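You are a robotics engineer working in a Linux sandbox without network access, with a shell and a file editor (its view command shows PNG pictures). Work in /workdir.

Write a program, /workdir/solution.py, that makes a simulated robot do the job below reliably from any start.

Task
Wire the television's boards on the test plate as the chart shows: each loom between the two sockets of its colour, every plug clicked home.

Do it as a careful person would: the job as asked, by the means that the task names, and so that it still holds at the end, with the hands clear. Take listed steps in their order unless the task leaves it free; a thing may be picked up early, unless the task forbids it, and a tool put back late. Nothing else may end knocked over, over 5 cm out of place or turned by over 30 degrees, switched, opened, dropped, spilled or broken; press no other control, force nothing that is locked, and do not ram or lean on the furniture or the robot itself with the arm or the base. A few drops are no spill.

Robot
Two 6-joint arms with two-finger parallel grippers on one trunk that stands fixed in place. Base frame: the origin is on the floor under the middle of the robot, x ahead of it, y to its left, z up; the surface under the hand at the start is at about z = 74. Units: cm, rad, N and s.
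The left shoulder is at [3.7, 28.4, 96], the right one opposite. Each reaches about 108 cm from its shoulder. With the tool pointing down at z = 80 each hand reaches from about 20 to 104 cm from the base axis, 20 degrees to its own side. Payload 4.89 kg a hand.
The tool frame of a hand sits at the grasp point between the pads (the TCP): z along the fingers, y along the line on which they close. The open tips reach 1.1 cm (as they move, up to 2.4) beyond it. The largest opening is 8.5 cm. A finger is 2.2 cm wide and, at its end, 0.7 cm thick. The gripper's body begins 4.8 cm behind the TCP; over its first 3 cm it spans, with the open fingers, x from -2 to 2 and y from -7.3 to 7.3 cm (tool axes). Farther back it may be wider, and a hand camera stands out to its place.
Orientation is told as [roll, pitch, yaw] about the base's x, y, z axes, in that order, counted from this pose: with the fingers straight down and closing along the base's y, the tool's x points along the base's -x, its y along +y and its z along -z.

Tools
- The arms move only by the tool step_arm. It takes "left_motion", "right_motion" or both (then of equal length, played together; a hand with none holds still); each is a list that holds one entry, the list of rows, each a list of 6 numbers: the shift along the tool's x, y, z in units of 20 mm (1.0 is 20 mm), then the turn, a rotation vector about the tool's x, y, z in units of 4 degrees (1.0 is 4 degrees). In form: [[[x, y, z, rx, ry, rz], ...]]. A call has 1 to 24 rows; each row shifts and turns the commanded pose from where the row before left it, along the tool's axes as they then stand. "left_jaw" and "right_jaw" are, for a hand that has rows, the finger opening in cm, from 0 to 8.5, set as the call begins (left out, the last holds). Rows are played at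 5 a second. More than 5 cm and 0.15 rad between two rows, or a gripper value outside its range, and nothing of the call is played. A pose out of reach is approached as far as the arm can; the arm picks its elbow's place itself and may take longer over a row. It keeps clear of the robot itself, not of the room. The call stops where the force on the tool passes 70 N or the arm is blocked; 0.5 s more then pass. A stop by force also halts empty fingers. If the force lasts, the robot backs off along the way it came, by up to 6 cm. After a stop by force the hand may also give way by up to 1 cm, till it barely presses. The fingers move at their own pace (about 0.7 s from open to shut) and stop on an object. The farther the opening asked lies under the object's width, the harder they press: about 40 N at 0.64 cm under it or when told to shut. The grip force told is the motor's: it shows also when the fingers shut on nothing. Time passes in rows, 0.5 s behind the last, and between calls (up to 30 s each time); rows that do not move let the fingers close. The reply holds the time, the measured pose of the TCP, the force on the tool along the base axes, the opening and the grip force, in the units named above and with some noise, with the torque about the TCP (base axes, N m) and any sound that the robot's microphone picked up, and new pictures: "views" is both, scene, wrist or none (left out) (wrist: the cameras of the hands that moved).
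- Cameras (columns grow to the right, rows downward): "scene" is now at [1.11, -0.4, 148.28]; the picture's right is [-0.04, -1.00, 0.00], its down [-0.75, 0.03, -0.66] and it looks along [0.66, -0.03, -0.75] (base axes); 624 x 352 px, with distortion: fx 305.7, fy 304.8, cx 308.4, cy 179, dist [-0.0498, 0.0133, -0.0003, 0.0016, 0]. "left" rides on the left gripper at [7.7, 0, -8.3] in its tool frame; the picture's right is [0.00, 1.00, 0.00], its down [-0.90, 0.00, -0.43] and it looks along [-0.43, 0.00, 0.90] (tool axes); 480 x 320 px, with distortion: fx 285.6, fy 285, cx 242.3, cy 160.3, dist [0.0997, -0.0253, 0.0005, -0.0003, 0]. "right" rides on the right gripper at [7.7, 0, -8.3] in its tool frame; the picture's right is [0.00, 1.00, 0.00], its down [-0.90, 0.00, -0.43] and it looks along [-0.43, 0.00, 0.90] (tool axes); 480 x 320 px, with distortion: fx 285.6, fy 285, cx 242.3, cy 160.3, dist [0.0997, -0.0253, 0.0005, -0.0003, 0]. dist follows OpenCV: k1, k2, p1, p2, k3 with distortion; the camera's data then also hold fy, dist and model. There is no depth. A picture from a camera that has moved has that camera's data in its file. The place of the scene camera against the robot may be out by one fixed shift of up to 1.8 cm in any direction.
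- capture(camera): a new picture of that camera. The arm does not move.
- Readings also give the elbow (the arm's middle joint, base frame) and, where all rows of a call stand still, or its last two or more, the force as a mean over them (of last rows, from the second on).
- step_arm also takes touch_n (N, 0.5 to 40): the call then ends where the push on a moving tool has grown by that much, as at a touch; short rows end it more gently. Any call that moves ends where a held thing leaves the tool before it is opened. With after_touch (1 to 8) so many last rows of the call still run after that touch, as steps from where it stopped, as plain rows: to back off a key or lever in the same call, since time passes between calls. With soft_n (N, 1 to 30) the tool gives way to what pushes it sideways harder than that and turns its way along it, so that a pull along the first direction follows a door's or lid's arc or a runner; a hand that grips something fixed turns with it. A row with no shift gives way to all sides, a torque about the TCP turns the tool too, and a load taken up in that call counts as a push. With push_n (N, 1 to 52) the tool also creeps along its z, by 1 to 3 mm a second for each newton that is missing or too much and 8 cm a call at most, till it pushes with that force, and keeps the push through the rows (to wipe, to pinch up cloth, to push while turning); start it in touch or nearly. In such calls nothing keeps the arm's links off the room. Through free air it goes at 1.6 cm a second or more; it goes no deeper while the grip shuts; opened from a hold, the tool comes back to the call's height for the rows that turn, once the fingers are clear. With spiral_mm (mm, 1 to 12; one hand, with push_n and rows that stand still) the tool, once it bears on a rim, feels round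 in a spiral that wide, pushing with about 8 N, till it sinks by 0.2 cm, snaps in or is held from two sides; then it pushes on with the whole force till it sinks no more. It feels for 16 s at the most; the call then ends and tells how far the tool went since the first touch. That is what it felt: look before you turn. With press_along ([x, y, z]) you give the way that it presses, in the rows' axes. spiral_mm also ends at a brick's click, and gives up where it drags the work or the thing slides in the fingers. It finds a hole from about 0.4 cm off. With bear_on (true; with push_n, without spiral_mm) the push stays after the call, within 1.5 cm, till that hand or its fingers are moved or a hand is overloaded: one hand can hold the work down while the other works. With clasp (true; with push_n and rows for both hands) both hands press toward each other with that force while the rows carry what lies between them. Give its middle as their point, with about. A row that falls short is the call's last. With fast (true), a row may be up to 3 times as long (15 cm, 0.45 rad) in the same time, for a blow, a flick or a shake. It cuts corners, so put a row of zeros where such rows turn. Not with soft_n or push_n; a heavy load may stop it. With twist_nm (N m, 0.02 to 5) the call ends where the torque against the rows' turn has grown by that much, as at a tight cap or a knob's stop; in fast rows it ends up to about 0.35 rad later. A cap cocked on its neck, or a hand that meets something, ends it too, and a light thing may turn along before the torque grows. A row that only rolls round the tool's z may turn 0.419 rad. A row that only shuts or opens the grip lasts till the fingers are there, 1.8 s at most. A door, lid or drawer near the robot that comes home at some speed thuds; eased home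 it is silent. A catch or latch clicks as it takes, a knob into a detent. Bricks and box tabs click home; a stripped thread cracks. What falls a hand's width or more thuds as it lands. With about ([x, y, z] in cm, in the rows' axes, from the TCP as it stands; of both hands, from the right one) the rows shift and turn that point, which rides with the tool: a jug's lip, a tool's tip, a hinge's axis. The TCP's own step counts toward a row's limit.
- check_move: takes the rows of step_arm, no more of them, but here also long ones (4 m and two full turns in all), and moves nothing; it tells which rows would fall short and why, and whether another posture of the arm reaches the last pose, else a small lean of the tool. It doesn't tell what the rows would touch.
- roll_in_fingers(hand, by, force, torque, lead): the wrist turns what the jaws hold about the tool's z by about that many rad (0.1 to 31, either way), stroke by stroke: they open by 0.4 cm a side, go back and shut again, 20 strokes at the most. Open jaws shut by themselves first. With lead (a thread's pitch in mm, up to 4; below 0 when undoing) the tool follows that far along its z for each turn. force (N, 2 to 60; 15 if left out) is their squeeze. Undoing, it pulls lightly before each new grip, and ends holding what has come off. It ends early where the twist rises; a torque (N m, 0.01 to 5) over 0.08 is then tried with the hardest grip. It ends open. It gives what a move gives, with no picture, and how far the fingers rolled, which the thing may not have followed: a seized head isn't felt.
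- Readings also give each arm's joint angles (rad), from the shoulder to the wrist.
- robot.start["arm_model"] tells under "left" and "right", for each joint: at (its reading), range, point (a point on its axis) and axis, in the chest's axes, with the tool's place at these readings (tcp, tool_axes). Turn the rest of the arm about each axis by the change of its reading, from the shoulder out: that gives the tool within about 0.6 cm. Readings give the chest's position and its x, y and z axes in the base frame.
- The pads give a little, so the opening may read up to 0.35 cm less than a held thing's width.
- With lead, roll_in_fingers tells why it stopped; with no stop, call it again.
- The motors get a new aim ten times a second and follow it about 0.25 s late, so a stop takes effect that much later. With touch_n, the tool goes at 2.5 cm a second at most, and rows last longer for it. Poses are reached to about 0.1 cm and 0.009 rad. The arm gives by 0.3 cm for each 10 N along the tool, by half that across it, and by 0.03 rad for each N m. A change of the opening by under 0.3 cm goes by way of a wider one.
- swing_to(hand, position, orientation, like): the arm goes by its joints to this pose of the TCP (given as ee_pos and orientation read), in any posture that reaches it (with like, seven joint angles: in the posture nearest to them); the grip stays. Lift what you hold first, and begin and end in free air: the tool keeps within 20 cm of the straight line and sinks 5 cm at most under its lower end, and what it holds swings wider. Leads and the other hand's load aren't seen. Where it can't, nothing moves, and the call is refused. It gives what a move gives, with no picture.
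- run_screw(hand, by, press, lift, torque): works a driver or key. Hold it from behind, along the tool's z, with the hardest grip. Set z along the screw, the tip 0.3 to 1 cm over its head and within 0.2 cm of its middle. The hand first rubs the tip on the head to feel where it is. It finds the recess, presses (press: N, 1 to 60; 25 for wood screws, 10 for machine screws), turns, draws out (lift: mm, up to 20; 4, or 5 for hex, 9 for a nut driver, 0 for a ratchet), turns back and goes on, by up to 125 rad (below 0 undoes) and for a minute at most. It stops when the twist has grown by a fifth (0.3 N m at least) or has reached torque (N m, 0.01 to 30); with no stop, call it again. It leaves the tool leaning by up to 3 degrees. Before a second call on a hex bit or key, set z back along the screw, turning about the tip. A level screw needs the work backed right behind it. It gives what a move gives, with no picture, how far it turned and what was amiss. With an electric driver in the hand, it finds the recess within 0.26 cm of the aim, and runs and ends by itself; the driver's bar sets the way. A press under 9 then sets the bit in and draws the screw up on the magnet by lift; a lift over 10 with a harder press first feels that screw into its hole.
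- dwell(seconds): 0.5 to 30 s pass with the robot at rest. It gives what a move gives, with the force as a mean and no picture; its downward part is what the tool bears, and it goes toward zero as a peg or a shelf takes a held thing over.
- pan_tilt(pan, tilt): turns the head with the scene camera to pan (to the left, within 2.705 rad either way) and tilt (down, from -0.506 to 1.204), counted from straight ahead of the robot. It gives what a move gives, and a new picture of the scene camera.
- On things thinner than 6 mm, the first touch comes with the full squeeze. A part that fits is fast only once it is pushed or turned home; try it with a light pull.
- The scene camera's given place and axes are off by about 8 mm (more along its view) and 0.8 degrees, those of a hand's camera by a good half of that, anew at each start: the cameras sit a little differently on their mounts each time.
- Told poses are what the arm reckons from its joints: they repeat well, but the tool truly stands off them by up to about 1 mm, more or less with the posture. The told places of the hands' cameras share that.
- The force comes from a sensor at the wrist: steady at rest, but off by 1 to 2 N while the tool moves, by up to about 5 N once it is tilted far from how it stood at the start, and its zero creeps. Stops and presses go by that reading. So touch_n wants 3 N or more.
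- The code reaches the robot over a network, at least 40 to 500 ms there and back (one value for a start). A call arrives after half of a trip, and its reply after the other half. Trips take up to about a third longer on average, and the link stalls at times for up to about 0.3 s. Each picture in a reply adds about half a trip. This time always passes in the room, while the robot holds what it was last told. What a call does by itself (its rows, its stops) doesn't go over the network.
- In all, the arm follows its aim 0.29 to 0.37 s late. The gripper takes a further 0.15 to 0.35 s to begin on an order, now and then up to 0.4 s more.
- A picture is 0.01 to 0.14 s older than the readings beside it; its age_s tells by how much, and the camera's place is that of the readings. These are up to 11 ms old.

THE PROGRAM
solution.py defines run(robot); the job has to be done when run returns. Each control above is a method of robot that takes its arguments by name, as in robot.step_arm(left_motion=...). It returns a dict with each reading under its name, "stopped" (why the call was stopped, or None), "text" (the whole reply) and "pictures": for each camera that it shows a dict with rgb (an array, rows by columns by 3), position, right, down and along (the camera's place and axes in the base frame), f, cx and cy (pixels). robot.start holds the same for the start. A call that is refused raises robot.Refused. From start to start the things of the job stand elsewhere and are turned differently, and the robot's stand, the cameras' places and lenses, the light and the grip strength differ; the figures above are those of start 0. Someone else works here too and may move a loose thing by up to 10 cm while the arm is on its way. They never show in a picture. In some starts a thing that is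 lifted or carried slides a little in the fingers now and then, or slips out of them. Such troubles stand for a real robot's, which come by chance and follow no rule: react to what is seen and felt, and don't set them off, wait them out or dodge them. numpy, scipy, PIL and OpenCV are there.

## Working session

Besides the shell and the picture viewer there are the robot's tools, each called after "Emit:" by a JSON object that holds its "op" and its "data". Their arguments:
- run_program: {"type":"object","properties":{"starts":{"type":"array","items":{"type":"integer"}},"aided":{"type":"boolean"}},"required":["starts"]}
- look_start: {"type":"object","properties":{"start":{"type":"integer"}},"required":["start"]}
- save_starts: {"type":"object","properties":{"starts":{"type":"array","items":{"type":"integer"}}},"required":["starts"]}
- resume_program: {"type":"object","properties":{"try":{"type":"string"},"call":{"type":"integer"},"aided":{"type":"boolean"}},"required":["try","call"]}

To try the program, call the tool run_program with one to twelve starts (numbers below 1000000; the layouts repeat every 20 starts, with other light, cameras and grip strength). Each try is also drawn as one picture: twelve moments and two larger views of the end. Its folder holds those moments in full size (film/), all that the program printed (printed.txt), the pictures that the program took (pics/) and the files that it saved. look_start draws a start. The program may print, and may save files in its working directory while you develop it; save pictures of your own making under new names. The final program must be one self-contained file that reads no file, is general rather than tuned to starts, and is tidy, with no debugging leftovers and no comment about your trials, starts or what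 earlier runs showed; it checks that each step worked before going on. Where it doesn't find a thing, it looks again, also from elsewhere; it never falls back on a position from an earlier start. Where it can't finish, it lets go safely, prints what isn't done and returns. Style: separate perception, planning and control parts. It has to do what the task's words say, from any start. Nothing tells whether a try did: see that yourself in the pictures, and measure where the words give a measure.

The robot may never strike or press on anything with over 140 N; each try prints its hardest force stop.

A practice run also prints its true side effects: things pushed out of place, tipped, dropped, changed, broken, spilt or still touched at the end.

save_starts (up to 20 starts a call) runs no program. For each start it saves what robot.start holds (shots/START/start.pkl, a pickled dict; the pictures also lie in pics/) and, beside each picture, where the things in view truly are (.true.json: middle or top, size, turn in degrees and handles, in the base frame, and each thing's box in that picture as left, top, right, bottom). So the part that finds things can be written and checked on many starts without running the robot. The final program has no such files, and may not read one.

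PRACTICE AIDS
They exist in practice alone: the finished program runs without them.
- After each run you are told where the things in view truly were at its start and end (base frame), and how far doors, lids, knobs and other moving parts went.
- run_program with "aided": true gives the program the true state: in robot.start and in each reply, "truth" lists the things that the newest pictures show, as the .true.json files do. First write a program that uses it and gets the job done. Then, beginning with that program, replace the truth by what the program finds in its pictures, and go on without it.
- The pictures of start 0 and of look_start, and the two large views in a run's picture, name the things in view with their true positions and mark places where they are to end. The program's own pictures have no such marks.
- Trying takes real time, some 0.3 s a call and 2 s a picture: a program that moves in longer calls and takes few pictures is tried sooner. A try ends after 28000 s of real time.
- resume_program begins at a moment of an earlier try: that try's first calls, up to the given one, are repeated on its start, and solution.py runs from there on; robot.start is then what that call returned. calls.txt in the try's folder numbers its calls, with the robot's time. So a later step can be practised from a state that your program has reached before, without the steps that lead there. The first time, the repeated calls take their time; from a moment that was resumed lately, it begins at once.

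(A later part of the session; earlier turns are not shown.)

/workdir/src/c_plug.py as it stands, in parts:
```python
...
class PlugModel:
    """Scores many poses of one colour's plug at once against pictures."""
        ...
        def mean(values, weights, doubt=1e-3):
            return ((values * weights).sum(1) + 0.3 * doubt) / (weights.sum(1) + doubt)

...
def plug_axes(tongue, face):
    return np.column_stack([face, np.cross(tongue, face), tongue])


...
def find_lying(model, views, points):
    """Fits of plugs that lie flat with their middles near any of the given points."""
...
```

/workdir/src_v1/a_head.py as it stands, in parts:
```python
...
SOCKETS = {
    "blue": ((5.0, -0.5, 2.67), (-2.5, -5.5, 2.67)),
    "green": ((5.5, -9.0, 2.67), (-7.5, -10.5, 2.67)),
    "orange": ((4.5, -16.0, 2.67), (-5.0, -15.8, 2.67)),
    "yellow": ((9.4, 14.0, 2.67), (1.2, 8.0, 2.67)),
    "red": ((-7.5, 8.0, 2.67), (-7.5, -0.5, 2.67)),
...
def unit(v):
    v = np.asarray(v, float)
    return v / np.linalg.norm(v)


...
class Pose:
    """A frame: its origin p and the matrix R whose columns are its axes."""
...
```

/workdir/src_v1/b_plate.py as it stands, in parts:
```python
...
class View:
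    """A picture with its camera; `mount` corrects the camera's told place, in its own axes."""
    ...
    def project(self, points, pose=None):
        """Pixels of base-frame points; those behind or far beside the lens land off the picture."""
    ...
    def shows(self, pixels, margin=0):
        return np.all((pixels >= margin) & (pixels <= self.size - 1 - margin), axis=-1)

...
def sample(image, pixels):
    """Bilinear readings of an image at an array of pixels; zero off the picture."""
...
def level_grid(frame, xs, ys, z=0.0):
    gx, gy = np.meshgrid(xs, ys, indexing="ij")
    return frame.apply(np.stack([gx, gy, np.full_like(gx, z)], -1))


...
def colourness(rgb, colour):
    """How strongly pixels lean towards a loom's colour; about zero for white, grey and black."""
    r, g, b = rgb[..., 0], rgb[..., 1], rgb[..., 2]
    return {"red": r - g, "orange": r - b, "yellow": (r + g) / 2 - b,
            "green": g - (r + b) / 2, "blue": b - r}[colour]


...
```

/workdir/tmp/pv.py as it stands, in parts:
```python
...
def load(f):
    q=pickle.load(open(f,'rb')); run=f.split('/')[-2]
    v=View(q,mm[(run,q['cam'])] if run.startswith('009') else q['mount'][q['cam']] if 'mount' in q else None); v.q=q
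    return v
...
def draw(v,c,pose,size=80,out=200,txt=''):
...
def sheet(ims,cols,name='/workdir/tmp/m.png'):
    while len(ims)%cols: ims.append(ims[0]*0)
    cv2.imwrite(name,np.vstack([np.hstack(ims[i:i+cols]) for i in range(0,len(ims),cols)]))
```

View /workdir/tmp/m.png

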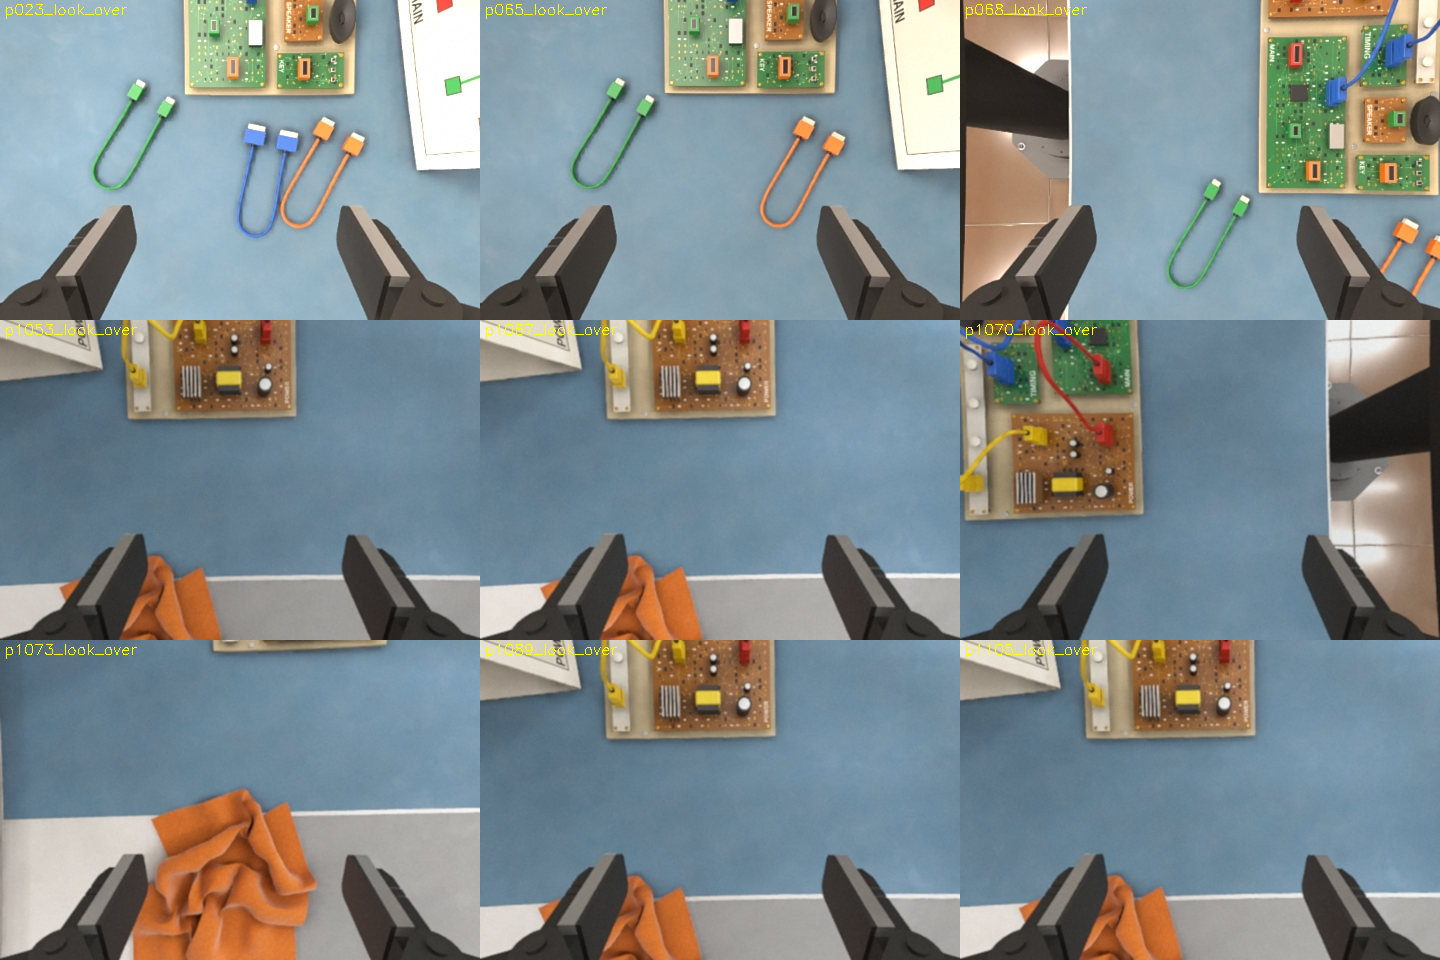

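```bash
cd /workdir && cat src/c_plug.py
```

```text
# Hue (degrees), its tolerance and the least saturation of each loom's plastic.
LOOM_TINT = {"orange": (21.5, 7, 0.52), "green": (131, 19, 0.38), "blue": (220, 10, 0.47),
             "yellow": (52, 12, 0.46), "red": (2, 10, 0.48)}


def cues(view, colour):
    """Two images: how like body, tongue and boot each pixel is, and the picture smoothed."""
    if colour not in view.cues:
        smooth = cv2.GaussianBlur(view.rgb, (0, 0), 0.6) / 255
        hue, saturation, value = np.moveaxis(cv2.cvtColor(smooth, cv2.COLOR_RGB2HSV), -1, 0)
        own_hue, tolerance, least = LOOM_TINT[colour]
        off_hue = abs((hue - own_hue + 180) % 360 - 180)
        body = step_up(3 - 3 * off_hue / tolerance) * step_up((saturation - least) / 0.08) * step_up(value * 20 - 3)
        tongue = step_up((0.27 - saturation) / 0.1) * np.clip(value / 0.7, 0, 1)
        boot = step_up((0.38 - value) / 0.1) * (1 - body * 0.7)
        view.cues[colour] = (np.dstack([body, tongue, boot]).astype(np.float32), np.sqrt(smooth))
    return view.cues[colour]


def box_outline(low, high, counts, beyond=-9.0):
    """Points on a box's edges: place, way of the edge, the two faces' normals, length stood for."""
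    rows = []
    for k, count in enumerate(counts):
        i, j = (k + 1) % 3, (k + 2) % 3
        for si, sj, n in itertools.product((-1, 1), (-1, 1), range(count)):
            point = (low + high) / 2
            point[i] += si * (high[i] - low[i]) / 2
            point[j] += sj * (high[j] - low[j]) / 2
            point[k] = low[k] + (n + 0.5) / count * (high[k] - low[k])
            if point[2] > beyond + 0.01:
                rows.append((point, np.eye(3)[k], si * np.eye(3)[i], sj * np.eye(3)[j], (high - low)[k] / count))
    return [np.array(column, np.float32) for column in zip(*rows)]


def box_skin(low, high, counts):
    """Points on a box's four long faces: place, normal, area stood for."""
    rows = []
    for k, sign in itertools.product((0, 1), (-1, 1)):
        i = 1 - k
        for m, n in itertools.product(range(counts[i]), range(counts[2])):
            point = (low + high) / 2
            point[k] += sign * (high[k] - low[k]) / 2
            point[i] = low[i] + (m + 0.5) / counts[i] * (high[i] - low[i])
            point[2] = low[2] + (n + 0.5) / counts[2] * (high[2] - low[2])
            rows.append((point, sign * np.eye(3)[k], (high - low)[[i, 2]].prod() / counts[i] / counts[2]))
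    return [np.array(column, np.float32) for column in zip(*rows)]


def distinct_fits(fits):
    """The best of (pose, score) pairs at each place, the best first."""
    kept = []
    for pose, score in sorted(fits, key=lambda fit: -fit[1]):
        if all(np.linalg.norm(pose.p - other.p) > 1.3 for other, _ in kept):
            kept.append((pose, score))
    return kept


class PlugModel:
    """Scores many poses of one colour's plug at once against pictures."""

    def __init__(self, colour):
        self.colour, self.half = colour, PLUG_WIDTH[colour] / 2
        body = (np.array([-PLUG_HALF_THICK, -self.half, PLUG_BACK]), np.array([PLUG_HALF_THICK, self.half, PLUG_FRONT]))
        tongue = (np.array([-0.3, 0.17 - self.half, PLUG_FRONT]), np.array([0.3, self.half - 0.17, PLUG_TIP]))
        self.body_outline, self.body_skin = box_outline(*body, (2, 4, 4)), box_skin(*body, (2, 4, 4))
        self.tongue_outline, self.tongue_skin = box_outline(*tongue, (1, 3, 1), PLUG_FRONT), box_skin(*tongue, (1, 3, 2))
        self.fine_outlines = (box_outline(*body, (3, 8, 8)), box_outline(*tongue, (1, 5, 2), PLUG_FRONT))
        self.lead = np.outer([-1.55, -2.0, -2.5, -3.0, -3.6], Z).astype(np.float32)
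        self.axis = np.array([[0, 0, -0.9], [0, 0, 0.2], [0, 0.7 * self.half, -0.35], [0, -0.7 * self.half, -0.35],
                              [0, 0, 1.1], [0, 0, -1.6], [0, 0, -2.3]], np.float32)

    def unhidden(self, points, eye, end):
        """Whether points beyond the body's end face at z = `end` show past the body."""
        way = eye - points
        share = (end - points[..., 2]) / np.where(abs(way[..., 2]) < 1e-4, 1e-4, way[..., 2])
        cross = points[..., :2] + share[..., None] * way[..., :2]
        return (share < 0) | (abs(cross[..., 0]) > PLUG_HALF_THICK) | (abs(cross[..., 1]) > self.half)

    def glance(self, views, p, R):
        """A quick, rough score."""
        total = 0
        for view in views:
            seen = sample(cues(view, self.colour)[0], view.project(p[:, None] + self.axis @ R.transpose(0, 2, 1)))
            total = total + (0.5 * seen[:, :4, 0].mean(1) + 0.25 * (seen[:, 4, 1] - seen[:, 4, 0])
                             + 0.1 * seen[:, 5, 2] + 0.15 * seen[:, 6, 0])
        return total / len(views)

    def score(self, views, p, R, slack=0.0):
        """From 0 to about 0.8; edges may be off by `slack`."""
        return np.mean([self.score_in(view, p, R, slack) for view in views], axis=0)

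    def score_in(self, view, p, R, slack):
        likeness, smooth = cues(view, self.colour)
        eye = np.einsum("nji,nj->ni", R, view.pose.p - p)[:, None].astype(np.float32)
        sight = eye / np.linalg.norm(eye, axis=-1, keepdims=True)
        reach = max(slack, 1.3 / view.scale_at(p.mean(0)))

        def pixels(points):
            return view.project(p[:, None] + points @ R.transpose(0, 2, 1))

        def contrast(a, b):
            change = np.linalg.norm(sample(smooth, a) - sample(smooth, b), axis=-1)
            return change / (change + 0.1)

        def mean(values, weights, doubt=1e-3):
            return ((values * weights).sum(1) + 0.3 * doubt) / (weights.sum(1) + doubt)

        def outline(points, way, first, second, length):
            out = np.cross(way, eye - points)
            weights = length * np.linalg.norm(np.cross(way, sight), axis=-1)
            weights *= (((eye - points) * first).sum(-1) > 0) ^ (((eye - points) * second).sum(-1) > 0)
            out *= (np.sign((out * (first + second)).sum(-1)) / (np.linalg.norm(out, axis=-1) + 1e-6))[..., None]
            return pixels(points - reach * out), pixels(points + reach * out), weights

        def skin(points, normal, area):
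            return sample(likeness, pixels(points)), area * np.maximum((normal * sight).sum(-1), 0)

        inner, outer, weights = outline(*self.body_outline)
        inside, outside = sample(likeness, inner)[..., 0], sample(likeness, outer)[..., 0]
        edge = mean((0.3 + 0.7 * inside) * contrast(inner, outer) * (1 - 0.35 * outside), weights)
        seen, weights = skin(*self.body_skin)
        body = mean(seen[..., 0], weights)
        inner, outer, weights = outline(*self.tongue_outline)
        weights *= self.unhidden(self.tongue_outline[0], eye, PLUG_FRONT)
        tongue_edge = mean(contrast(inner, outer) * (1 - sample(likeness, inner)[..., 0]), weights, 0.3)
        seen, weights = skin(*self.tongue_skin)
        tongue = mean(0.7 * seen[..., 1] + 0.3 - seen[..., 0] * 0.6,
                      weights * self.unhidden(self.tongue_skin[0], eye, PLUG_FRONT), 0.1)
        across = np.cross(Z, sight)
        across *= (0.25 + reach * 1.5) / (np.linalg.norm(across, axis=-1, keepdims=True) + 1e-6)
        middle = pixels(self.lead)
        seen = sample(likeness, middle)
        ridge = np.minimum(*(contrast(middle, pixels(self.lead + s * across)) for s in (-1, 1)))
        shown = self.unhidden(self.lead, eye, PLUG_BACK) * np.array([1, 1, 1, 0.7, 0.4])
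        boot = mean(seen[:, :1, 2], shown[:, :1], 0.1)
        lead = mean((seen[..., 0] * (0.3 + ridge))[:, 1:], shown[:, 1:], 0.3)
        return 0.42 * edge + 0.18 * body + 0.14 * tongue + 0.08 * tongue_edge + 0.05 * boot + 0.13 * lead

    def refine(self, views, pose, spread, rounds=9, count=120):
        """The best pose near a given one, and its score; `spread` is the doubt of each twist part."""
        spread = np.asarray(spread, float)
        dice = np.random.default_rng(0)
        twists, centre, cover = np.zeros((1, 6)), np.zeros(6), np.diag(spread ** 2)
        for k in range(rounds):
            twists = np.vstack([twists, dice.multivariate_normal(centre, cover, count * (3 if k == 0 else 1))])
            slack = min(0.25, math.sqrt(np.trace(cover[:3, :3]) / 3))
            scores = self.score(views, pose.apply(twists[:, :3]), pose.R @ turn(twists[:, 3:]), slack)
            scores -= 0.002 * np.sum((twists / np.maximum(spread, 1e-6)) ** 2, axis=1)
            twists = twists[np.argsort(-scores)[:count // 8]]
            cover = 0.35 * cover + 0.8 * np.cov(twists.T)
            centre = twists[:count // 16].mean(0)
        best = pose.nudged(centre)
        return self.polish(views, best, spread), float(self.score(views, best.p[None], best.R[None])[0])

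    def outline_from(self, eye):
        """Points on the outline as seen from `eye`, their outward ways and which cue lies inside."""
        rows = []
        for cue, (points, way, first, second, _) in enumerate(self.fine_outlines):
            shown = (((eye - points) * first).sum(-1) > 0) ^ (((eye - points) * second).sum(-1) > 0)
            if cue == 1:
                shown &= self.unhidden(points, eye, PLUG_FRONT)
            out = np.cross(way, eye - points)
            out *= (np.sign((out * (first + second)).sum(-1)) / np.linalg.norm(out, axis=-1))[:, None]
            rows.append((points[shown], out[shown], np.full(shown.sum(), cue)))
        lead = np.outer(np.linspace(-1.9, -3.1, 4), Z)
        lead = lead[self.unhidden(lead, eye, PLUG_BACK)]
        for sign in (-1, 1):
            out = np.tile(sign * unit(np.cross(Z, eye)), (len(lead), 1))
            rows.append((lead + LEAD_RADIUS * out, out, np.zeros(len(lead), int)))
        return [np.concatenate(column) for column in zip(*rows)]

    def edges_seen(self, view, pose):
        """Outline points, with the pixel at which each edge really shows and the edge's normal there."""
        likeness, smooth = cues(view, self.colour)
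        points, out, cue = self.outline_from(pose.local(view.pose.p))
        at = view.project(pose.apply(points))
        normal = view.project(pose.apply(points + 0.05 * out)) - at
        normal /= np.linalg.norm(normal, axis=-1, keepdims=True) + 1e-9
        steps = np.arange(-5, 5.01, 0.5)
        line = at[:, None] + steps[:, None] * normal[:, None]
        tones, within = sample(smooth, line) ** 2, sample(likeness, line)[np.arange(len(cue)), :-8, cue]
        change, steps = np.linalg.norm(tones[:, 6:-2] - tones[:, 2:-6], axis=-1), steps[4:-4]
        merit = change * (0.1 + within) * np.exp(-(steps / 3) ** 2)
        weights = change ** 3 * (abs(steps - steps[np.argmax(merit, axis=1)][:, None]) < 1.6) + 1e-12
        offset = (weights * steps).sum(1) / weights.sum(1)
        good = (merit.max(1) > 0.03) & view.shows(at, 5)
        return points[good], (at + offset[:, None] * normal)[good], normal[good]

    def polish(self, views, pose, spread):
        """A good fit drawn onto the edges that the pictures show."""
        spread = np.asarray(spread, float)
        amounts = np.zeros(6)
        for _ in range(3):
            edges = [self.edges_seen(view, pose.nudged(amounts * spread)) for view in views]

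            def misfit(x):
                at = pose.nudged(x * spread)
                return np.concatenate([x] + [((view.project(at.apply(points)) - pixels) * normals).sum(1) / 0.5
                                             for view, (points, pixels, normals) in zip(views, edges)])

            amounts = least_squares(misfit, amounts, loss="cauchy", max_nfev=8).x
        return pose.nudged(amounts * spread)

    def search(self, views, p, R, spread, most):
        """Up to `most` distinct fits, the best first, grown from the most promising of many poses."""
        keep = np.argsort(-self.glance(views, p, R))[:2000]
        p, R = p[keep], R[keep]
        scores = self.score(views, p, R, 0.25)
        fits = []
        while len(fits) < most and len(p) and scores.max() > 0.3:
            k = np.argmax(scores)
            fits.append(self.refine(views, Pose(p[k], R[k]), spread))
            scores[(np.linalg.norm(p - p[k], axis=1) < 1.0) & (R[:, :, 2] @ R[k, :, 2] > 0.7)] = 0
        return distinct_fits(fits)

    def clearest(self, views, plug):
        """The views but for the one that shows the plug worst."""
        return sorted(views, key=lambda view: -self.score([view], plug.p[None], plug.R[None], 0.15)[0])[:-1]

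    def solid(self, views, points):
        """The points that lie within a patch of the plug's colour in every view."""
        for view in views:
            if len(points):
                width = max(1, round(0.6 * view.scale_at(points.mean(0))))
                patch = cv2.blur(cues(view, self.colour)[0][..., 0], (width, width))
                points = points[sample(patch, view.project(points)) > 0.6]
        return points


def plug_axes(tongue, face):
    return np.column_stack([face, np.cross(tongue, face), tongue])


# The doubt of a plug's pose, along and about its own axes, where a fit begins.
LYING_SPREAD = (0, 0.2, 0.2, 0.12, 0, 0)
FREE_SPREAD = (0.25, 0.25, 0.25, 0.2, 0.2, 0.25)
NEAR_SPREAD = (0.12, 0.12, 0.12, 0.1, 0.1, 0.15)
HELD_SPREAD = (0.005, 0.08, 0.3, 0.08, 0.002, 0.01)
SURE_FIT, FAIR_FIT = 0.55, 0.49


@dataclass(frozen=True)
class Loom:
    """A loom that is not plugged in: its two plugs, points along its lead, and how well it was seen."""
    plugs: tuple
    lead: np.ndarray
    merit: float


def find_lying(model, views, points):
    """Fits of plugs that lie flat with their middles near any of the given points."""
    points = model.solid(views, points)
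    if not len(points):
        return []
    axes = turn(np.outer(np.radians(np.arange(0, 360, 15)), Z)) @ plug_axes(X, Z)
    return model.search(views, np.repeat(points, len(axes), 0), np.tile(axes, (len(points), 1, 1)), LYING_SPREAD, 6)


def settled(model, views, fit, table):
    """A fit that all but lies on the table, made to lie flat on it."""
    plug, score = fit
    if abs(plug.R[2, 0]) > 0.9 and plug.p[2] < table + 1.0:
        flat = Pose(np.append(plug.p[:2], table + PLUG_HALF_THICK), plug_axes(unit(plug.R[:, 2] * [1, 1, 0]), Z))
        flat, flat_score = model.refine(views, flat, LYING_SPREAD)
        if flat_score > score - 0.04:
            return flat, max(score, flat_score)
    return fit


def find_anyhow(model, views, points, table, is_free):
    """Fits of plugs that stand, lean or lie, the best first; one of three or more views may miss a plug.

    `points` are the places to try; `is_free` tells which places can hold a plug's middle.
    """
    dice, fits = np.random.default_rng(0), []
    for pair in itertools.combinations(views, 2):
        places = model.solid(pair, points)
        places = places[is_free(places)] if len(places) else places
        if not len(places):
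            continue
        axes = Rotation.from_quat(dice.normal(size=(min(150000, 600 * len(places)), 4))).as_matrix()
        axes = axes[axes[:, 2, 2] < 0.25]
        for plug, score in model.search(pair, places[dice.integers(len(places), size=len(axes))], axes, FREE_SPREAD, 8):
            clear = pair
            if len(views) > 2 and score > 0.45:
                clear = model.clearest(views, plug)
                plug, score = model.refine(clear, plug, NEAR_SPREAD)
            if score > 0.45 and plug.R[2, 2] < 0.45 and is_free(plug.p[None])[0]:
                fits.append(settled(model, clear, (plug, score), table))
    return distinct_fits(fits)


def height_in_socket(model, view, seat):
    """How far above `seat` the plug in a socket stands, and how well it shows there."""
    heights = np.arange(-0.2, 1.1, 0.05)
    scores = model.score([view], seat.p + np.outer(heights, Z), np.tile(seat.R, (len(heights), 1, 1)), 0.1)
    return float(heights[np.argmax(scores)]), float(scores.max())


def trace_lead(view, colour, plug):
    """Points along the half of a lying loom's lead that begins at this plug."""
    step, turns = 0.6, np.radians(np.arange(-24, 25, 4))
    tint = colourness(cv2.GaussianBlur(view.rgb, (0, 0), 0.8), colour)
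    tint = (tint * (0.5 + 0.5 * cv2.dilate(cues(view, colour)[0][..., 0], np.ones((3, 3))))).astype(np.float32)
    start = plug.apply([0, 0, PLUG_BACK - 0.3])
    paths = np.array([[[start[0], start[1], plug.p[2] - PLUG_HALF_THICK + LEAD_RADIUS]]])
    headings, merits = np.array([math.atan2(-plug.R[1, 2], -plug.R[0, 2])]), np.zeros(1)
    for _ in range(round(LEAD_LENGTH / 2 / step)):
        ahead = headings[:, None] + turns
        ends = paths[:, -1:] + step * np.stack([np.cos(ahead), np.sin(ahead), 0 * ahead], -1)
        gains = merits[:, None] + sample(tint, view.project(ends)) - 60 * turns ** 2
        path, bend = np.unravel_index(np.argsort(-gains, axis=None)[:150], gains.shape)
        paths = np.concatenate([paths[path], ends[path, bend][:, None]], axis=1)
        headings, merits = ahead[path, bend], gains[path, bend]
    return paths[0]


def find_loom(model, view, points):
    """The loom that lies flat with its plugs near the given points, or None."""
    fits = [(plug, score, trace_lead(view, model.colour, plug))
            for plug, score in find_lying(model, [view], points)[:4] if score > 0.45]
    looms = []
    for (first, score_1, half_1), (second, score_2, half_2) in itertools.combinations(fits, 2):
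        apart = np.linalg.norm(half_1[-3:, None] - half_2[-3:], axis=-1).min()
        merit = (score_1 + score_2) / 2 - 0.015 * min(apart, 6)
        if merit > FAIR_FIT and np.linalg.norm(first.p - second.p) < LEAD_LENGTH + 4:
            looms.append(Loom((first, second), np.vstack([half_1, half_2]), merit))
    return max(looms, key=lambda loom: loom.merit, default=None)
```

```bash
cd /workdir && cat src/b_plate.py; cat tmp/pv.py
```

```text
# =============================================================================================
# PERCEPTION
# =============================================================================================

class View:
    """A picture with its camera; `mount` corrects the camera's told place, in its own axes."""

    def __init__(self, picture, mount=None):
        self.rgb = np.asarray(picture["rgb"], np.float32)
        axes = np.column_stack([picture["right"], picture["down"], picture["along"]])
        self.told = Pose(np.asarray(picture["position"], float), Rotation.from_matrix(axes).as_matrix())
        self.pose = self.told if mount is None else self.told.nudged(mount)
        self.focal = np.array([picture["f"], picture.get("fy", picture["f"])], float)
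        self.centre = np.array([picture["cx"], picture["cy"]], float)
        self.dist = np.asarray(picture.get("dist", np.zeros(5)), float)
        self.size = np.array(self.rgb.shape[1::-1])
        self.cues = {}

    def project(self, points, pose=None):
        """Pixels of base-frame points; those behind or far beside the lens land off the picture."""
        q = (pose or self.pose).local(points)
        depth = np.maximum(q[..., 2], 1e-3)
        x, y = q[..., 0] / depth, q[..., 1] / depth
        r2 = np.minimum(x * x + y * y, 1.6)
        k1, k2, p1, p2, k3 = self.dist
        gain = 1 + r2 * (k1 + r2 * (k2 + r2 * k3))
        x, y = np.clip(x, -3, 3), np.clip(y, -3, 3)
        u = x * gain + 2 * p1 * x * y + p2 * (r2 + 2 * x * x)
        v = y * gain + p1 * (r2 + 2 * y * y) + 2 * p2 * x * y
        return np.stack([u, v], -1) * self.focal + self.centre

    def rays(self, pixels):
        """Base-frame directions of the rays through pixels, scaled to a depth of one."""
        lens = np.array([[self.focal[0], 0, self.centre[0]], [0, self.focal[1], self.centre[1]], [0, 0, 1]])
        flat = cv2.undistortPoints(np.asarray(pixels, float).reshape(-1, 1, 2), lens, self.dist)[:, 0]
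        return np.column_stack([flat, np.ones(len(flat))]) @ self.pose.R.T

    def shows(self, pixels, margin=0):
        return np.all((pixels >= margin) & (pixels <= self.size - 1 - margin), axis=-1)

    def scale_at(self, point):
        """Pixels per cm at a point."""
        return self.focal[0] / max(self.pose.local(point)[2], 1.0)


def sample(image, pixels):
    """Bilinear readings of an image at an array of pixels; zero off the picture."""
    shape = pixels.shape[:-1]
    flat = pixels.reshape(-1, 2).astype(np.float32)
    count = len(flat)
    flat = np.concatenate([flat, np.zeros((-count % 1024, 2), np.float32)]).reshape(-1, 1024, 2)
    out = cv2.remap(image, flat, None, cv2.INTER_LINEAR, borderMode=cv2.BORDER_CONSTANT)
    return out.reshape((-1,) + image.shape[2:])[:count].reshape(shape + image.shape[2:])


def level_grid(frame, xs, ys, z=0.0):
    gx, gy = np.meshgrid(xs, ys, indexing="ij")
    return frame.apply(np.stack([gx, gy, np.full_like(gx, z)], -1))


def step_up(x):
    return 0.5 + 0.5 * np.tanh(x)


def colourness(rgb, colour):
    """How strongly pixels lean towards a loom's colour; about zero for white, grey and black."""
    r, g, b = rgb[..., 0], rgb[..., 1], rgb[..., 2]
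    return {"red": r - g, "orange": r - b, "yellow": (r + g) / 2 - b,
            "green": g - (r + b) / 2, "blue": b - r}[colour]


def plate_pose(x, y, yaw, z=TABLE_Z):
    return Pose(np.array([x, y, z]), turn(yaw * Z))


def find_plate(view):
    """Rough pose of the plate, from the pattern of its green and brown boards; or None."""
    cell = 0.4
    xs, ys = np.arange(25, 125, cell), np.arange(-70, 70, cell)
    top = sample(view.rgb, view.project(level_grid(plate_pose(0, 0, 0), xs, ys, BOARD_Z)))
    r, g, b = np.moveaxis(top / (top.sum(-1, keepdims=True) + 40), -1, 0)
    seen = np.dstack([np.clip(g - np.maximum(r, b), 0, 0.08), np.clip(r - g - 0.03, 0, 0.08)])
    reach = np.arange(-26, 26.01, cell)
    best = (0.55, None)
    for yaw in np.radians(np.arange(-24, 25, 2)):
        at = level_grid(plate_pose(0, 0, -yaw), reach[22:-22], reach)
        pattern = np.zeros(at.shape[:2] + (2,), np.float32)
        for layer, boards in enumerate((GREEN_BOARDS, BROWN_BOARDS)):
            for x0, x1, y0, y1 in boards:
                pattern[(at[..., 0] > x0) & (at[..., 0] < x1) & (at[..., 1] > y0) & (at[..., 1] < y1), layer] = 1
        match = cv2.matchTemplate(seen.astype(np.float32), pattern, cv2.TM_CCOEFF_NORMED)
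        i, j = np.unravel_index(np.argmax(match), match.shape)
        if match[i, j] > best[0]:
            best = (match[i, j], plate_pose(xs[i] - reach[22], ys[j] - reach[0], yaw))
    return best[1]


def find_chart(view, plate):
    """The middle of the chart's foot as a pose in the plate's frame, or None."""
    cell = 0.3
    xs, ys = np.arange(9, 36, cell), np.arange(-52, 52, cell)
    pale = sample(cv2.GaussianBlur(view.rgb, (0, 0), 0.6).min(-1), view.project(level_grid(plate, xs, ys)))
    seen = step_up((pale / (np.percentile(pale, 92) + 1) - 0.75) / 0.08).astype(np.float32)
    deep, wide = np.arange(-6, 9, cell), np.arange(-27, 27, cell)
    best = (0.35, None)
    for yaw in np.radians(np.arange(-14, 15, 1)):
        x, y, _ = np.moveaxis(level_grid(plate_pose(0, 0, -yaw), deep, wide), -1, 0)
        sheet = (x > 0) & (x < 3) & (abs(y) < CHART_HALF_WIDTH)
        round_it = (x > -1.2) & (x < 3) & (abs(y) < CHART_HALF_WIDTH + 4) & ~sheet
        pattern = (sheet / sheet.sum() - round_it / round_it.sum()).astype(np.float32)
        match = cv2.matchTemplate(np.pad(seen, ((20, 0), (0, 0))), pattern, cv2.TM_CCORR)
        i, j = np.unravel_index(np.argmax(match), match.shape)
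        if match[i, j] > best[0]:
            best = (match[i, j], plate_pose(xs[0] + (i - 20) * cell - deep[0], ys[j] - wide[0], yaw, 0.0))
    return best[1]


def mouth_match(view, plate, colour, mouth, reach, cell):
    """Likeness to a socket's top (a coloured frame round a grey mouth) for shifts up to `reach`."""
    half_x, half_y = 0.40, PLUG_WIDTH[colour] / 2 - 0.07
    nx, ny, n = round((half_x + 0.2) / cell), round((half_y + 0.19) / cell), round(reach / cell)
    gx, gy = np.meshgrid(np.arange(-nx, nx + 1) * cell, np.arange(-ny, ny + 1) * cell, indexing="ij")
    soft = 0.9 / view.scale_at(plate.apply(mouth))
    pattern = -(1 + np.tanh((half_x - abs(gx)) / soft)) * (1 + np.tanh((half_y - abs(gy)) / soft))
    points = level_grid(plate, mouth[0] + np.arange(-nx - n, nx + n + 1) * cell,
                        mouth[1] + np.arange(-ny - n, ny + n + 1) * cell, mouth[2])
    seen = sample(colourness(view.rgb, colour), view.project(points))
    seen = np.maximum(seen, 0).astype(np.float32)
    pattern = (pattern - pattern.mean()).astype(np.float32)
    depth = cv2.matchTemplate(seen, pattern, cv2.TM_CCORR) / np.sum(pattern ** 2) * 4
    return cv2.matchTemplate(seen, pattern, cv2.TM_CCOEFF_NORMED) * np.clip(depth / 20, 0, 1)


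def all_sockets():
    return [(colour, k, np.array(mouth)) for colour, pair in SOCKETS.items() for k, mouth in enumerate(pair)]


def align_plate(view, plate, reach=4.0):
    """The plate shifted and turned to where its sockets show in a view from above."""
    cell = 0.1
    maps = [(mouth, cv2.dilate(np.maximum(mouth_match(view, plate, colour, mouth, reach + 1.5, cell), 0) ** 3,
                               np.ones((5, 5))))
            for colour, _, mouth in all_sockets()]
    n, rim = round(reach / cell), round(1.5 / cell)
    best = (-1, None)
    for yaw in np.radians(np.arange(-4, 4.1, 0.5)):
        total = 0
        for mouth, match in maps:
            i, j = rim + np.round((turn(yaw * Z) @ mouth - mouth)[:2] / cell).astype(int)
            total = total + match[i:i + 2 * n + 1, j:j + 2 * n + 1]
        total = cv2.blur(total, (3, 3))
        i, j = np.unravel_index(np.argmax(total), total.shape)
        if total[i, j] > best[0]:
            best = (total[i, j], plate.nudged([(i - n) * cell, (j - n) * cell, 0, 0, 0, yaw]))
    return best[1]


def spot_mouths(view, plate, reach, wanted=None):
    """{(colour, index): pixel} of the empty socket mouths seen within `reach` of their places."""
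    cell, found = 0.03, {}
    for colour, k, mouth in all_sockets():
        centre = plate.apply(mouth)
        scale = view.scale_at(centre)
        if (wanted is not None and (colour, k) not in wanted) or unit(view.pose.p - centre)[2] < 0.4:
            continue
        if not view.shows(view.project(centre), scale * (PLUG_WIDTH[colour] / 2 + 0.4)):
            continue
        match = mouth_match(view, plate, colour, mouth, reach, cell)
        i, j = np.unravel_index(np.argmax(match), match.shape)
        if match[i, j] < 0.75 or min(i, j) == 0 or max(i, j) == len(match) - 1:
            continue
        peak = [k0 + 0.5 * (a - c) / min(a - 2 * b + c, -1e-9)
                for k0, (a, b, c) in ((i, match[i - 1:i + 2, j]), (j, match[i, j - 1:j + 2]))]
        shift = (np.array(peak) - len(match) // 2) * cell
        found[colour, k] = view.project(plate.apply(mouth + np.append(shift, 0)))
    return found


class Survey:
    """The plate's pose and the hand cameras' true mounts, fitted to all sightings of sockets."""

    def __init__(self, plate):
        self.plate = plate
        self.mount = {hand: np.zeros(6) for hand in HANDS}
        self.sightings = []

    def add(self, hand, view, mouths):
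        if len(mouths) >= 2:
            places = np.array([SOCKETS[colour][k] for colour, k in mouths])
            self.sightings.append((hand, view, places, np.array(list(mouths.values()))))

    def count(self, hand):
        return sum(1 for sighting in self.sightings if sighting[0] == hand)

    def solve(self):
        """Refit; each view may stand a little off its told pose, as the arm does."""
        def misfit(x):
            plate = plate_pose(*x[:4])
            mounts = dict(zip(HANDS, x[4:16].reshape(2, 6)))
            out = [[(x[3] - TABLE_Z) / 0.15], x[4:16] / np.tile([0.5] * 3 + [0.01] * 3, 2) * 0.5]
            for (hand, view, places, pixels), slack in zip(self.sightings, x[16:].reshape(-1, 3)):
                camera = view.told.nudged(mounts[hand]).shifted(slack)
                out += [(view.project(plate.apply(places), camera) - pixels).ravel() / 0.4, slack / 0.05]
            return np.concatenate(out)

        first = np.concatenate([self.plate.p[:2], [rotvec_of(self.plate.R)[2], self.plate.p[2]],
                                *self.mount.values(), np.zeros(3 * len(self.sightings))])
        x = least_squares(misfit, first, loss="soft_l1", x_scale="jac").x
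        self.plate = plate_pose(*x[:4])
        self.mount = dict(zip(HANDS, x[4:16].reshape(2, 6)))
        self.residual = misfit(x)


import sys; sys.path.insert(0,'/workdir')
exec(open('/workdir/src/a_head.py').read()+open('/workdir/src/b_plate.py').read()+open('/workdir/src/c_plug.py').read()+open('/workdir/src/e_plan.py').read())
import pickle,glob,time,json
np.set_printoptions(precision=2,suppress=True,linewidth=220)
mp,mm=pickle.load(open('/workdir/tmp/ba.pkl','rb'))
def load(f):
    q=pickle.load(open(f,'rb')); run=f.split('/')[-2]
    v=View(q,mm[(run,q['cam'])] if run.startswith('009') else q['mount'][q['cam']] if 'mount' in q else None); v.q=q
    return v
def truth(v,c): return [x for x in v.q['truth'] if x['name']==c+' plug']
def draw(v,c,pose,size=80,out=200,txt=''):
    u=v.project(pose.p); k=out/size
    im=cv2.resize(cv2.getRectSubPix(v.rgb.astype(np.uint8),(size,size),tuple(map(float,u)))[...,::-1],(out,out),interpolation=cv2.INTER_CUBIC)
    h=PLUG_WIDTH[c]/2
    for lo,hi in (((-.5,-h,-1.35),(.5,h,.65)),((-.3,.17-h,.65),(.3,h-.17,1.35))):
        C=np.array(list(itertools.product(*zip(lo,hi))))
        U=((v.project(pose.apply(C))-u+(size-1)/2+.5)*k-.5)
        for i,j in itertools.combinations(range(8),2):
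            if bin(i^j).count('1')==1: cv2.line(im,tuple((U[i]*16).astype(int).tolist()),tuple((U[j]*16).astype(int).tolist()),(255,0,255),1,cv2.LINE_AA,4)
    cv2.putText(im,txt,(2,12),0,0.45,(0,255,255),1)
    return im
def sheet(ims,cols,name='/workdir/tmp/m.png'):
    while len(ims)%cols: ims.append(ims[0]*0)
    cv2.imwrite(name,np.vstack([np.hstack(ims[i:i+cols]) for i in range(0,len(ims),cols)]))
```

```bash
cd /workdir && cat > tmp/c1.py <<'E'
exec(open('tmp/pv.py').read())
def hsv(v,p):
    s=cv2.GaussianBlur(v.rgb,(0,0),0.6)/255
    px=sample(s,v.project(p)).reshape(-1,3); m=np.median(px,0)
    return (m*255).round(), cv2.cvtColor(m[None,None].astype(np.float32),cv2.COLOR_RGB2HSV)[0,0]
v=load('runs/036_start30/p023_look_over.pkl')
for c,p in (('orange',[76.2,-24.8,75]),('orange',[80.3,-26.9,75]),('green',[50.2,-19.5,75]),('green',[54.2,-21.8,75]),('blue',[66.6,-25.6,75])):
    print(c,*hsv(v,np.array([p])+[[0,-.3,0]]))
for f in ('p023','p065','p068','p140','p143','p146','p1115','p1118','p1121'):
    v=load('runs/036_start30/%s_look_over.pkl'%f); P=Pose(*v.q['plate'])
    pts=level_grid(P,np.arange(-35,30,.3),np.arange(-50,-19,.3),.5).reshape(-1,3)
    print(f,v.q['cam'],[(c,[round(s,2) for _,s in find_lying(PlugModel(c),[v],pts)]) for c in ('green','orange','blue')])
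for f in ('p156','p176','p443','p463','p485','p1053','p1073'):
    v=load('runs/036_start30/%s_look_over.pkl'%f); P=Pose(*v.q['plate'])
    pts=level_grid(P,np.arange(-35,30,.3),np.arange(19,70,.3),.5).reshape(-1,3)
    print(f,v.q['cam'],[(c,[round(s,2) for _,s in find_lying(PlugModel(c),[v],pts)]) for c in ('orange',)])
E
python3 tmp/c1.py; ls shots/0/pics shots/0
```

```text
orange [254. 178.  85.] [33.14  0.66  0.99]
orange [255. 179.  85.] [33.16  0.67  1.  ]
green [144. 237. 145.] [120.7    0.39   0.93]
green [137. 232. 139.] [121.27   0.41   0.91]
blue [109. 158. 253.] [219.79   0.57   0.99]
p023 right [('green', [0.57, 0.57, 0.43]), ('orange', []), ('blue', [0.68, 0.67])]
p065 right [('green', [0.58, 0.57]), ('orange', [0.7, 0.7]), ('blue', [])]
p068 right [('green', [0.65, 0.45]), ('orange', [0.66, 0.41, 0.37]), ('blue', [])]
p140 right [('green', [0.43]), ('orange', [0.65, 0.41]), ('blue', [])]
p143 right [('green', []), ('orange', [0.65, 0.39]), ('blue', [])]
p146 right [('green', []), ('orange', [0.55, 0.33, 0.33]), ('blue', [])]
p1115 right [('green', [0.43]), ('orange', [0.34]), ('blue', [])]
p1118 right [('green', []), ('orange', [0.53, 0.33, 0.3]), ('blue', [])]
p1121 right [('green', []), ('orange', [0.62, 0.62]), ('blue', [])]
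p156 left [('orange', [0.62, 0.57, 0.56, 0.55, 0.54])]
p176 left [('orange', [0.54, 0.52, 0.5])]
p443 left [('orange', [0.55, 0.53, 0.49, 0.49, 0.48])]
p463 left [('orange', [0.56, 0.53, 0.52, 0.52])]
p485 left [('orange', [0.61, 0.55, 0.54, 0.53, 0.53])]
p1053 left [('orange', [0.54, 0.53, 0.49, 0.48, 0.48, 0.48])]
p1073 left [('orange', [0.57, 0.53, 0.52, 0.51, 0.51, 0.51])]
shots/0:
pics
start.pkl

shots/0/pics:
000_left.json
000_left.png
000_left.true.json
000_right.json
000_right.png
000_right.true.json
000_scene.json
000_scene.png
000_scene.true.json
```

Emit:
{"op": "save_starts", "data": {"starts": [100,101,102,103,104,105,106,107,108,109,110,111,112,113,114,115,116,117,118,119]}}

```text
shots/100: start.pkl, pics/000_scene.true.json, pics/000_right.true.json, pics/000_left.true.json
shots/101: start.pkl, pics/000_scene.true.json, pics/000_right.true.json, pics/000_left.true.json
shots/102: start.pkl, pics/000_scene.true.json, pics/000_right.true.json, pics/000_left.true.json
shots/103: start.pkl, pics/000_scene.true.json, pics/000_right.true.json, pics/000_left.true.json
shots/104: start.pkl, pics/000_scene.true.json, pics/000_right.true.json, pics/000_left.true.json
shots/105: start.pkl, pics/000_scene.true.json, pics/000_right.true.json, pics/000_left.true.json
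shots/106: start.pkl, pics/000_scene.true.json, pics/000_right.true.json, pics/000_left.true.json
shots/107: start.pkl, pics/000_scene.true.json, pics/000_right.true.json, pics/000_left.true.json
shots/108: start.pkl, pics/000_scene.true.json, pics/000_right.true.json, pics/000_left.true.json
shots/109: start.pkl, pics/000_scene.true.json, pics/000_right.true.json, pics/000_left.true.json
shots/110: start.pkl, pics/000_scene.true.json, pics/000_right.true.json, pics/000_left.true.json
shots/111: start.pkl, pics/000_scene.true.json, pics/000_right.true.json, pics/000_left.true.json
shots/112: start.pkl, pics/000_scene.true.json, pics/000_right.true.json, pics/000_left.true.json
shots/113: start.pkl, pics/000_scene.true.json, pics/000_right.true.json, pics/000_left.true.json
shots/114: start.pkl, pics/000_scene.true.json, pics/000_right.true.json, pics/000_left.true.json
shots/115: start.pkl, pics/000_scene.true.json, pics/000_right.true.json, pics/000_left.true.json
shots/116: start.pkl, pics/000_scene.true.json, pics/000_right.true.json, pics/000_left.true.json
shots/117: start.pkl, pics/000_scene.true.json, pics/000_right.true.json, pics/000_left.true.json
shots/118: start.pkl, pics/000_scene.true.json, pics/000_right.true.json, pics/000_left.true.json
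shots/119: start.pkl, pics/000_scene.true.json, pics/000_right.true.json, pics/000_left.true.json
```

```bash
cd /workdir && cat > tmp/c2.py <<'E'
exec(open('tmp/pv.py').read())
import os
rows=[]
for s in sorted(map(int,os.listdir('shots'))):
    st=pickle.load(open(f'shots/{s}/start.pkl','rb'))
    for cam in ('left','right'):
        v=View(st['pictures'][cam]); t=json.load(open(f'shots/{s}/pics/000_{cam}.true.json')); t=t['things'] if isinstance(t,dict) else t
        for x in t:
            if x['name'].endswith(' plug'):
                c=x['name'].split()[0]; p=np.array(x['centre']); u=v.project(p+[0,0,.5])
                if not v.shows(u,14): continue
                sm=cv2.GaussianBlur(v.rgb,(0,0),0.6); patch=cv2.getRectSubPix(sm,(21,21),tuple(map(float,u)))
                k=cv2.blur(colourness(patch,c),(5,5))[2:-2,2:-2]; i,j=np.unravel_index(np.argmax(k),k.shape)
                if k.max()<35: continue
                m=np.median(patch[i:i+5,j:j+5].reshape(-1,3),0); h=cv2.cvtColor((m/255)[None,None].astype(np.float32),cv2.COLOR_RGB2HSV)[0,0]
                rows.append((c,s,cam,*m,*h))
pickle.dump(rows,open('tmp/tints.pkl','wb'))
for c in SOCKETS:
    r=[x for x in rows if x[0]==c]; a=np.array([x[3:] for x in r]); 
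    if c=='red': a[:,3]=(a[:,3]+180)%360-180
    print(c,len(r),'hue',np.percentile(a[:,3],[0,5,25,50,75,95,100]),'sat',np.percentile(a[:,4],[0,5,50,95,100]),'val',np.percentile(a[:,5],[0,5,25,50,75,95,100]))
for c in ('orange','green','yellow','blue','red'):
    r=sorted([x for x in rows if x[0]==c],key=lambda x:-sum(x[3:6]))
    for x in r[:8:2]+r[len(r)//2:len(r)//2+1]+r[-1:]: print(x[:3],np.array(x[3:]))
E
python3 tmp/c2.py
```

```text
blue 79 hue [217.95 219.25 219.94 220.49 221.   221.71 222.05] sat [0.59 0.61 0.66 0.71 0.71] val [0.6  0.61 0.65 0.71 0.78 0.83 0.89]
green 47 hue [123.03 124.98 127.93 129.43 132.01 137.58 139.28] sat [0.49 0.5  0.55 0.59 0.6 ] val [0.49 0.51 0.54 0.6  0.64 0.7  0.74]
orange 80 hue [21.67 22.26 23.2  23.87 24.4  25.45 26.69] sat [0.73 0.75 0.79 0.83 0.86] val [0.7  0.76 0.82 0.89 0.93 1.   1.  ]
yellow 80 hue [44.37 45.62 47.63 48.88 49.66 52.99 55.31] sat [0.67 0.74 0.81 0.84 0.86] val [0.64 0.75 0.81 0.89 0.95 1.   1.  ]
red 53 hue [0.22 1.35 2.01 2.9  3.38 3.95 4.2 ] sat [0.66 0.67 0.71 0.75 0.75] val [0.62 0.69 0.73 0.79 0.84 0.92 0.94]
('orange', 4, 'right') [254.04 147.87  67.08  25.93   0.74   1.  ]
('orange', 4, 'right') [254.36 145.19  65.62  25.29   0.74   1.  ]
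('orange', 115, 'right') [254.44 140.4   62.71  24.31   0.75   1.  ]
('orange', 118, 'right') [254.16 140.32  56.95  25.36   0.78   1.  ]
('orange', 108, 'right') [223.3  114.31  48.54  22.58   0.78   0.88]
('orange', 15, 'right') [177.47  93.94  38.04  24.05   0.79   0.7 ]
('green', 112, 'right') [ 85.52 189.95 100.98 128.88   0.55   0.74]
('green', 106, 'right') [ 88.78 176.27 105.08 131.18   0.5    0.69]
('green', 102, 'right') [ 86.26 173.9  103.69 131.93   0.5    0.68]
('green', 14, 'right') [ 72.49 167.64 101.82 138.49   0.57   0.66]
('green', 116, 'right') [ 71.66 152.31  84.33 129.43   0.53   0.6 ]
('green', 100, 'right') [ 56.77 124.23  65.   127.32   0.54   0.49]
('yellow', 13, 'left') [254.65 241.28  83.81  55.31   0.67   1.  ]
('yellow', 102, 'left') [254.37 226.07  67.01  50.94   0.74   1.  ]
('yellow', 14, 'left') [253.31 227.27  61.45  51.86   0.76   0.99]
('yellow', 0, 'left') [246.44 224.18  56.06  52.98   0.77   0.97]
('yellow', 100, 'left') [231.86 192.95  39.56  47.86   0.83   0.91]
('yellow', 15, 'left') [163.93 141.32  32.31  49.69   0.8    0.64]
('blue', 4, 'right') [ 90.2  132.11 221.11 220.79   0.59   0.87]
('blue', 112, 'right') [ 81.16 129.53 222.94 219.53   0.64   0.87]
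('blue', 118, 'right') [ 77.97 122.38 211.43 220.03   0.63   0.83]
('blue', 106, 'right') [ 71.93 115.57 210.01 221.04   0.66   0.82]
('blue', 18, 'right') [ 64.12 100.13 181.57 221.61   0.65   0.71]
('blue', 15, 'right') [ 46.82  82.13 155.64 220.53   0.7    0.61]
('red', 102, 'left') [239.31  79.92  74.01   2.14   0.69   0.94]
('red', 14, 'left') [235.35  78.96  73.74   1.94   0.69   0.92]
('red', 102, 'left') [236.6   75.79  70.34   1.96   0.7    0.93]
('red', 9, 'left') [224.94  74.87  66.36   3.22   0.7    0.88]
('red', 119, 'left') [207.16  61.99  54.37   2.99   0.74   0.81]
('red', 16, 'left') [159.06  47.99  44.14   2.01   0.72   0.62]
```

```bash
cd /workdir && cat > tmp/c3.py <<'E'
exec(open('tmp/pv.py').read())
for d in sorted(glob.glob('runs/0[23]*')):
    out={}
    for f in sorted(glob.glob(d+'/p*.pkl')):
        q=pickle.load(open(f,'rb'))
        if q['cam']=='scene': continue
        im=q['rgb'].astype(np.float32); h=cv2.cvtColor(im/255,cv2.COLOR_RGB2HSV)
        m=(abs(h[...,0]-205)<12)&(h[...,1]>0.2)&(h[...,1]<0.55)&(h[...,2]>0.3)
        if m.mean()>0.1: out.setdefault(q['cam'],[]).append((q['tag'],np.median(im[m][:,2]),im.mean()))
    if sum(map(len,out.values()))>40:
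        print(d)
        for c,r in out.items():
            a=np.array([x[1:] for x in r]); print('  ',c,'table B',np.percentile(a[:,0],[0,25,50,75,100]),'mean',np.percentile(a[:,1],[0,25,50,75,100]),'look_over',[int(x[1]) for x in r if x[0]=='look_over'][:4])
E
python3 tmp/c3.py
```

```text
runs/021_start0
   left table B [153.   169.   180.   183.25 196.  ] mean [107.21 124.06 131.89 137.01 147.43] look_over [181, 178]
   right table B [145. 156. 163. 170. 181.] mean [104.66 114.95 122.05 126.34 142.77] look_over [175, 170, 170]
runs/021_start18
   left table B [116.  132.5 140.  147.5 168. ] mean [ 93.77 105.56 112.13 118.21 130.75] look_over [157, 148]
   right table B [122.   139.25 147.   152.75 164.  ] mean [ 99.49 111.68 116.37 121.72 131.61] look_over [143, 149, 152, 152]
runs/024_start1
   left table B [122.   123.   132.5  138.25 146.  ] mean [ 88.96 101.76 105.52 109.57 125.18] look_over [144, 138]
   right table B [119. 142. 146. 156. 164.] mean [ 93.74 106.21 115.25 125.25 134.25] look_over [152, 158, 162, 164]
runs/024_start2
   left table B [121.  131.5 141.  146.  169. ] mean [ 87.02 100.67 106.24 112.32 135.68] look_over [151, 169]
   right table B [131. 145. 155. 160. 172.] mean [ 98.15 105.33 116.67 122.24 127.42] look_over [163, 162, 160]
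runs/024_start3
   left table B [108.   112.75 120.   127.25 136.  ] mean [ 89.81  95.67 106.03 110.89 118.56] look_over [124, 127, 128]
   right table B [119.   127.75 134.   139.   150.  ] mean [ 88.92 104.7  108.62 117.15 125.6 ] look_over [133, 127, 145, 148]
runs/024_start4
   left table B [135.  146.  154.  161.5 192. ] mean [114.26 126.56 134.81 143.02 154.81] look_over [176, 167]
   right table B [138. 151. 160. 167. 182.] mean [109.55 122.3  132.09 137.12 149.62] look_over [165, 177, 182]
runs/024_start5
   left table B [110.  126.  134.  140.5 152. ] mean [ 91.87 103.58 111.7  119.27 131.62] look_over [137, 149]
   right table B [126.   148.   151.5  162.25 178.  ] mean [105.29 115.13 119.9  124.94 138.84] look_over [157, 164, 170]
runs/024_start6
   left table B [118.   142.25 152.5  157.   172.  ] mean [ 90.58 113.37 115.98 125.22 144.75] look_over [157, 172, 166]
   right table B [133.   147.25 156.   163.25 178.  ] mean [104.16 110.56 120.06 126.31 138.97] look_over [165, 164, 176]
runs/036_start27
   left table B [129.  142.5 146.  155.5 163. ] mean [109.21 113.36 120.38 124.24 137.28] look_over [162, 153]
   right table B [127. 136. 143. 151. 169.] mean [ 95.2  109.64 115.16 123.33 133.36] look_over [160, 169, 161, 162]
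runs/036_start28
   left table B [148. 152. 161. 167. 179.] mean [107.   114.89 122.39 130.96 148.41] look_over [174, 165, 179]
   right table B [136.  153.5 162.  166.5 188. ] mean [103.86 113.97 120.03 124.53 137.83] look_over [168, 163, 165, 157]
runs/036_start29
   left table B [102.  122.5 135.  145.  151. ] mean [ 89.88 103.42 109.56 112.04 128.3 ] look_over [135, 145]
   right table B [124. 137. 141. 145. 157.] mean [ 94.29 104.29 106.97 111.1  121.83] look_over [157, 146, 143]
runs/036_start30
   left table B [124. 145. 151. 157. 176.] mean [101.64 122.99 129.61 137.74 159.  ] look_over [145, 161, 149, 153]
   right table B [150.  164.  172.  181.5 199. ] mean [121.27 133.85 141.61 150.15 168.56] look_over [199, 175, 179, 195]
```

```bash
cd /workdir && grep -A16 '^\[87\] second_plug' runs/036_start30/log.txt | grep -E 'refine|force on' | cut -c1-170; cat > tmp/c4.py <<'E'
exec(open('tmp/pv.py').read())
fs=[f for f in sorted(glob.glob('runs/036_start30/p[01]??_g_*.pkl')) if 87<int(f.split('/p')[1][:3])<128]
ims=[]
for f in fs:
    v=load(f); P=Pose(*v.q['plate']); n=int(f.split('/p')[1][:3])
    p,a,nn=(([5.77,-17.88,2.72],[0.06,-0.01,-1],[-1,0.03,-0.06]) if n<100 else ([6.15,-17.80,2.75],[0.02,-0.05,-1],[-.98,-.18,-.01]) if n<115 else ([6.73,-17.92,2.76],[-.15,-.11,-.98],[-.83,-.52,.19]))
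    pose=P@Pose(np.array(p),Rotation.from_matrix(plug_axes(unit(a),unit(nn))).as_matrix())
    ims.append(draw(v,'green',pose,110,380,f.split('/')[-1][:12]))
sheet(ims,3)
E
python3 tmp/c4.py
```

```text
   refine 0.60 by [0.01 -0.01 0.02] [0 0 1.00] P([5.77 -17.88 2.72] a[0.06 -0.01 -1.00] n[1.00 -0.03 0.06]) truth []
   refine 0.63 by [0.05 -0.02 -0.01] [0 2.00 9.00] P([6.15 -17.80 2.75] a[0.02 -0.05 -1.00] n[0.98 0.18 0.01]) truth []
```

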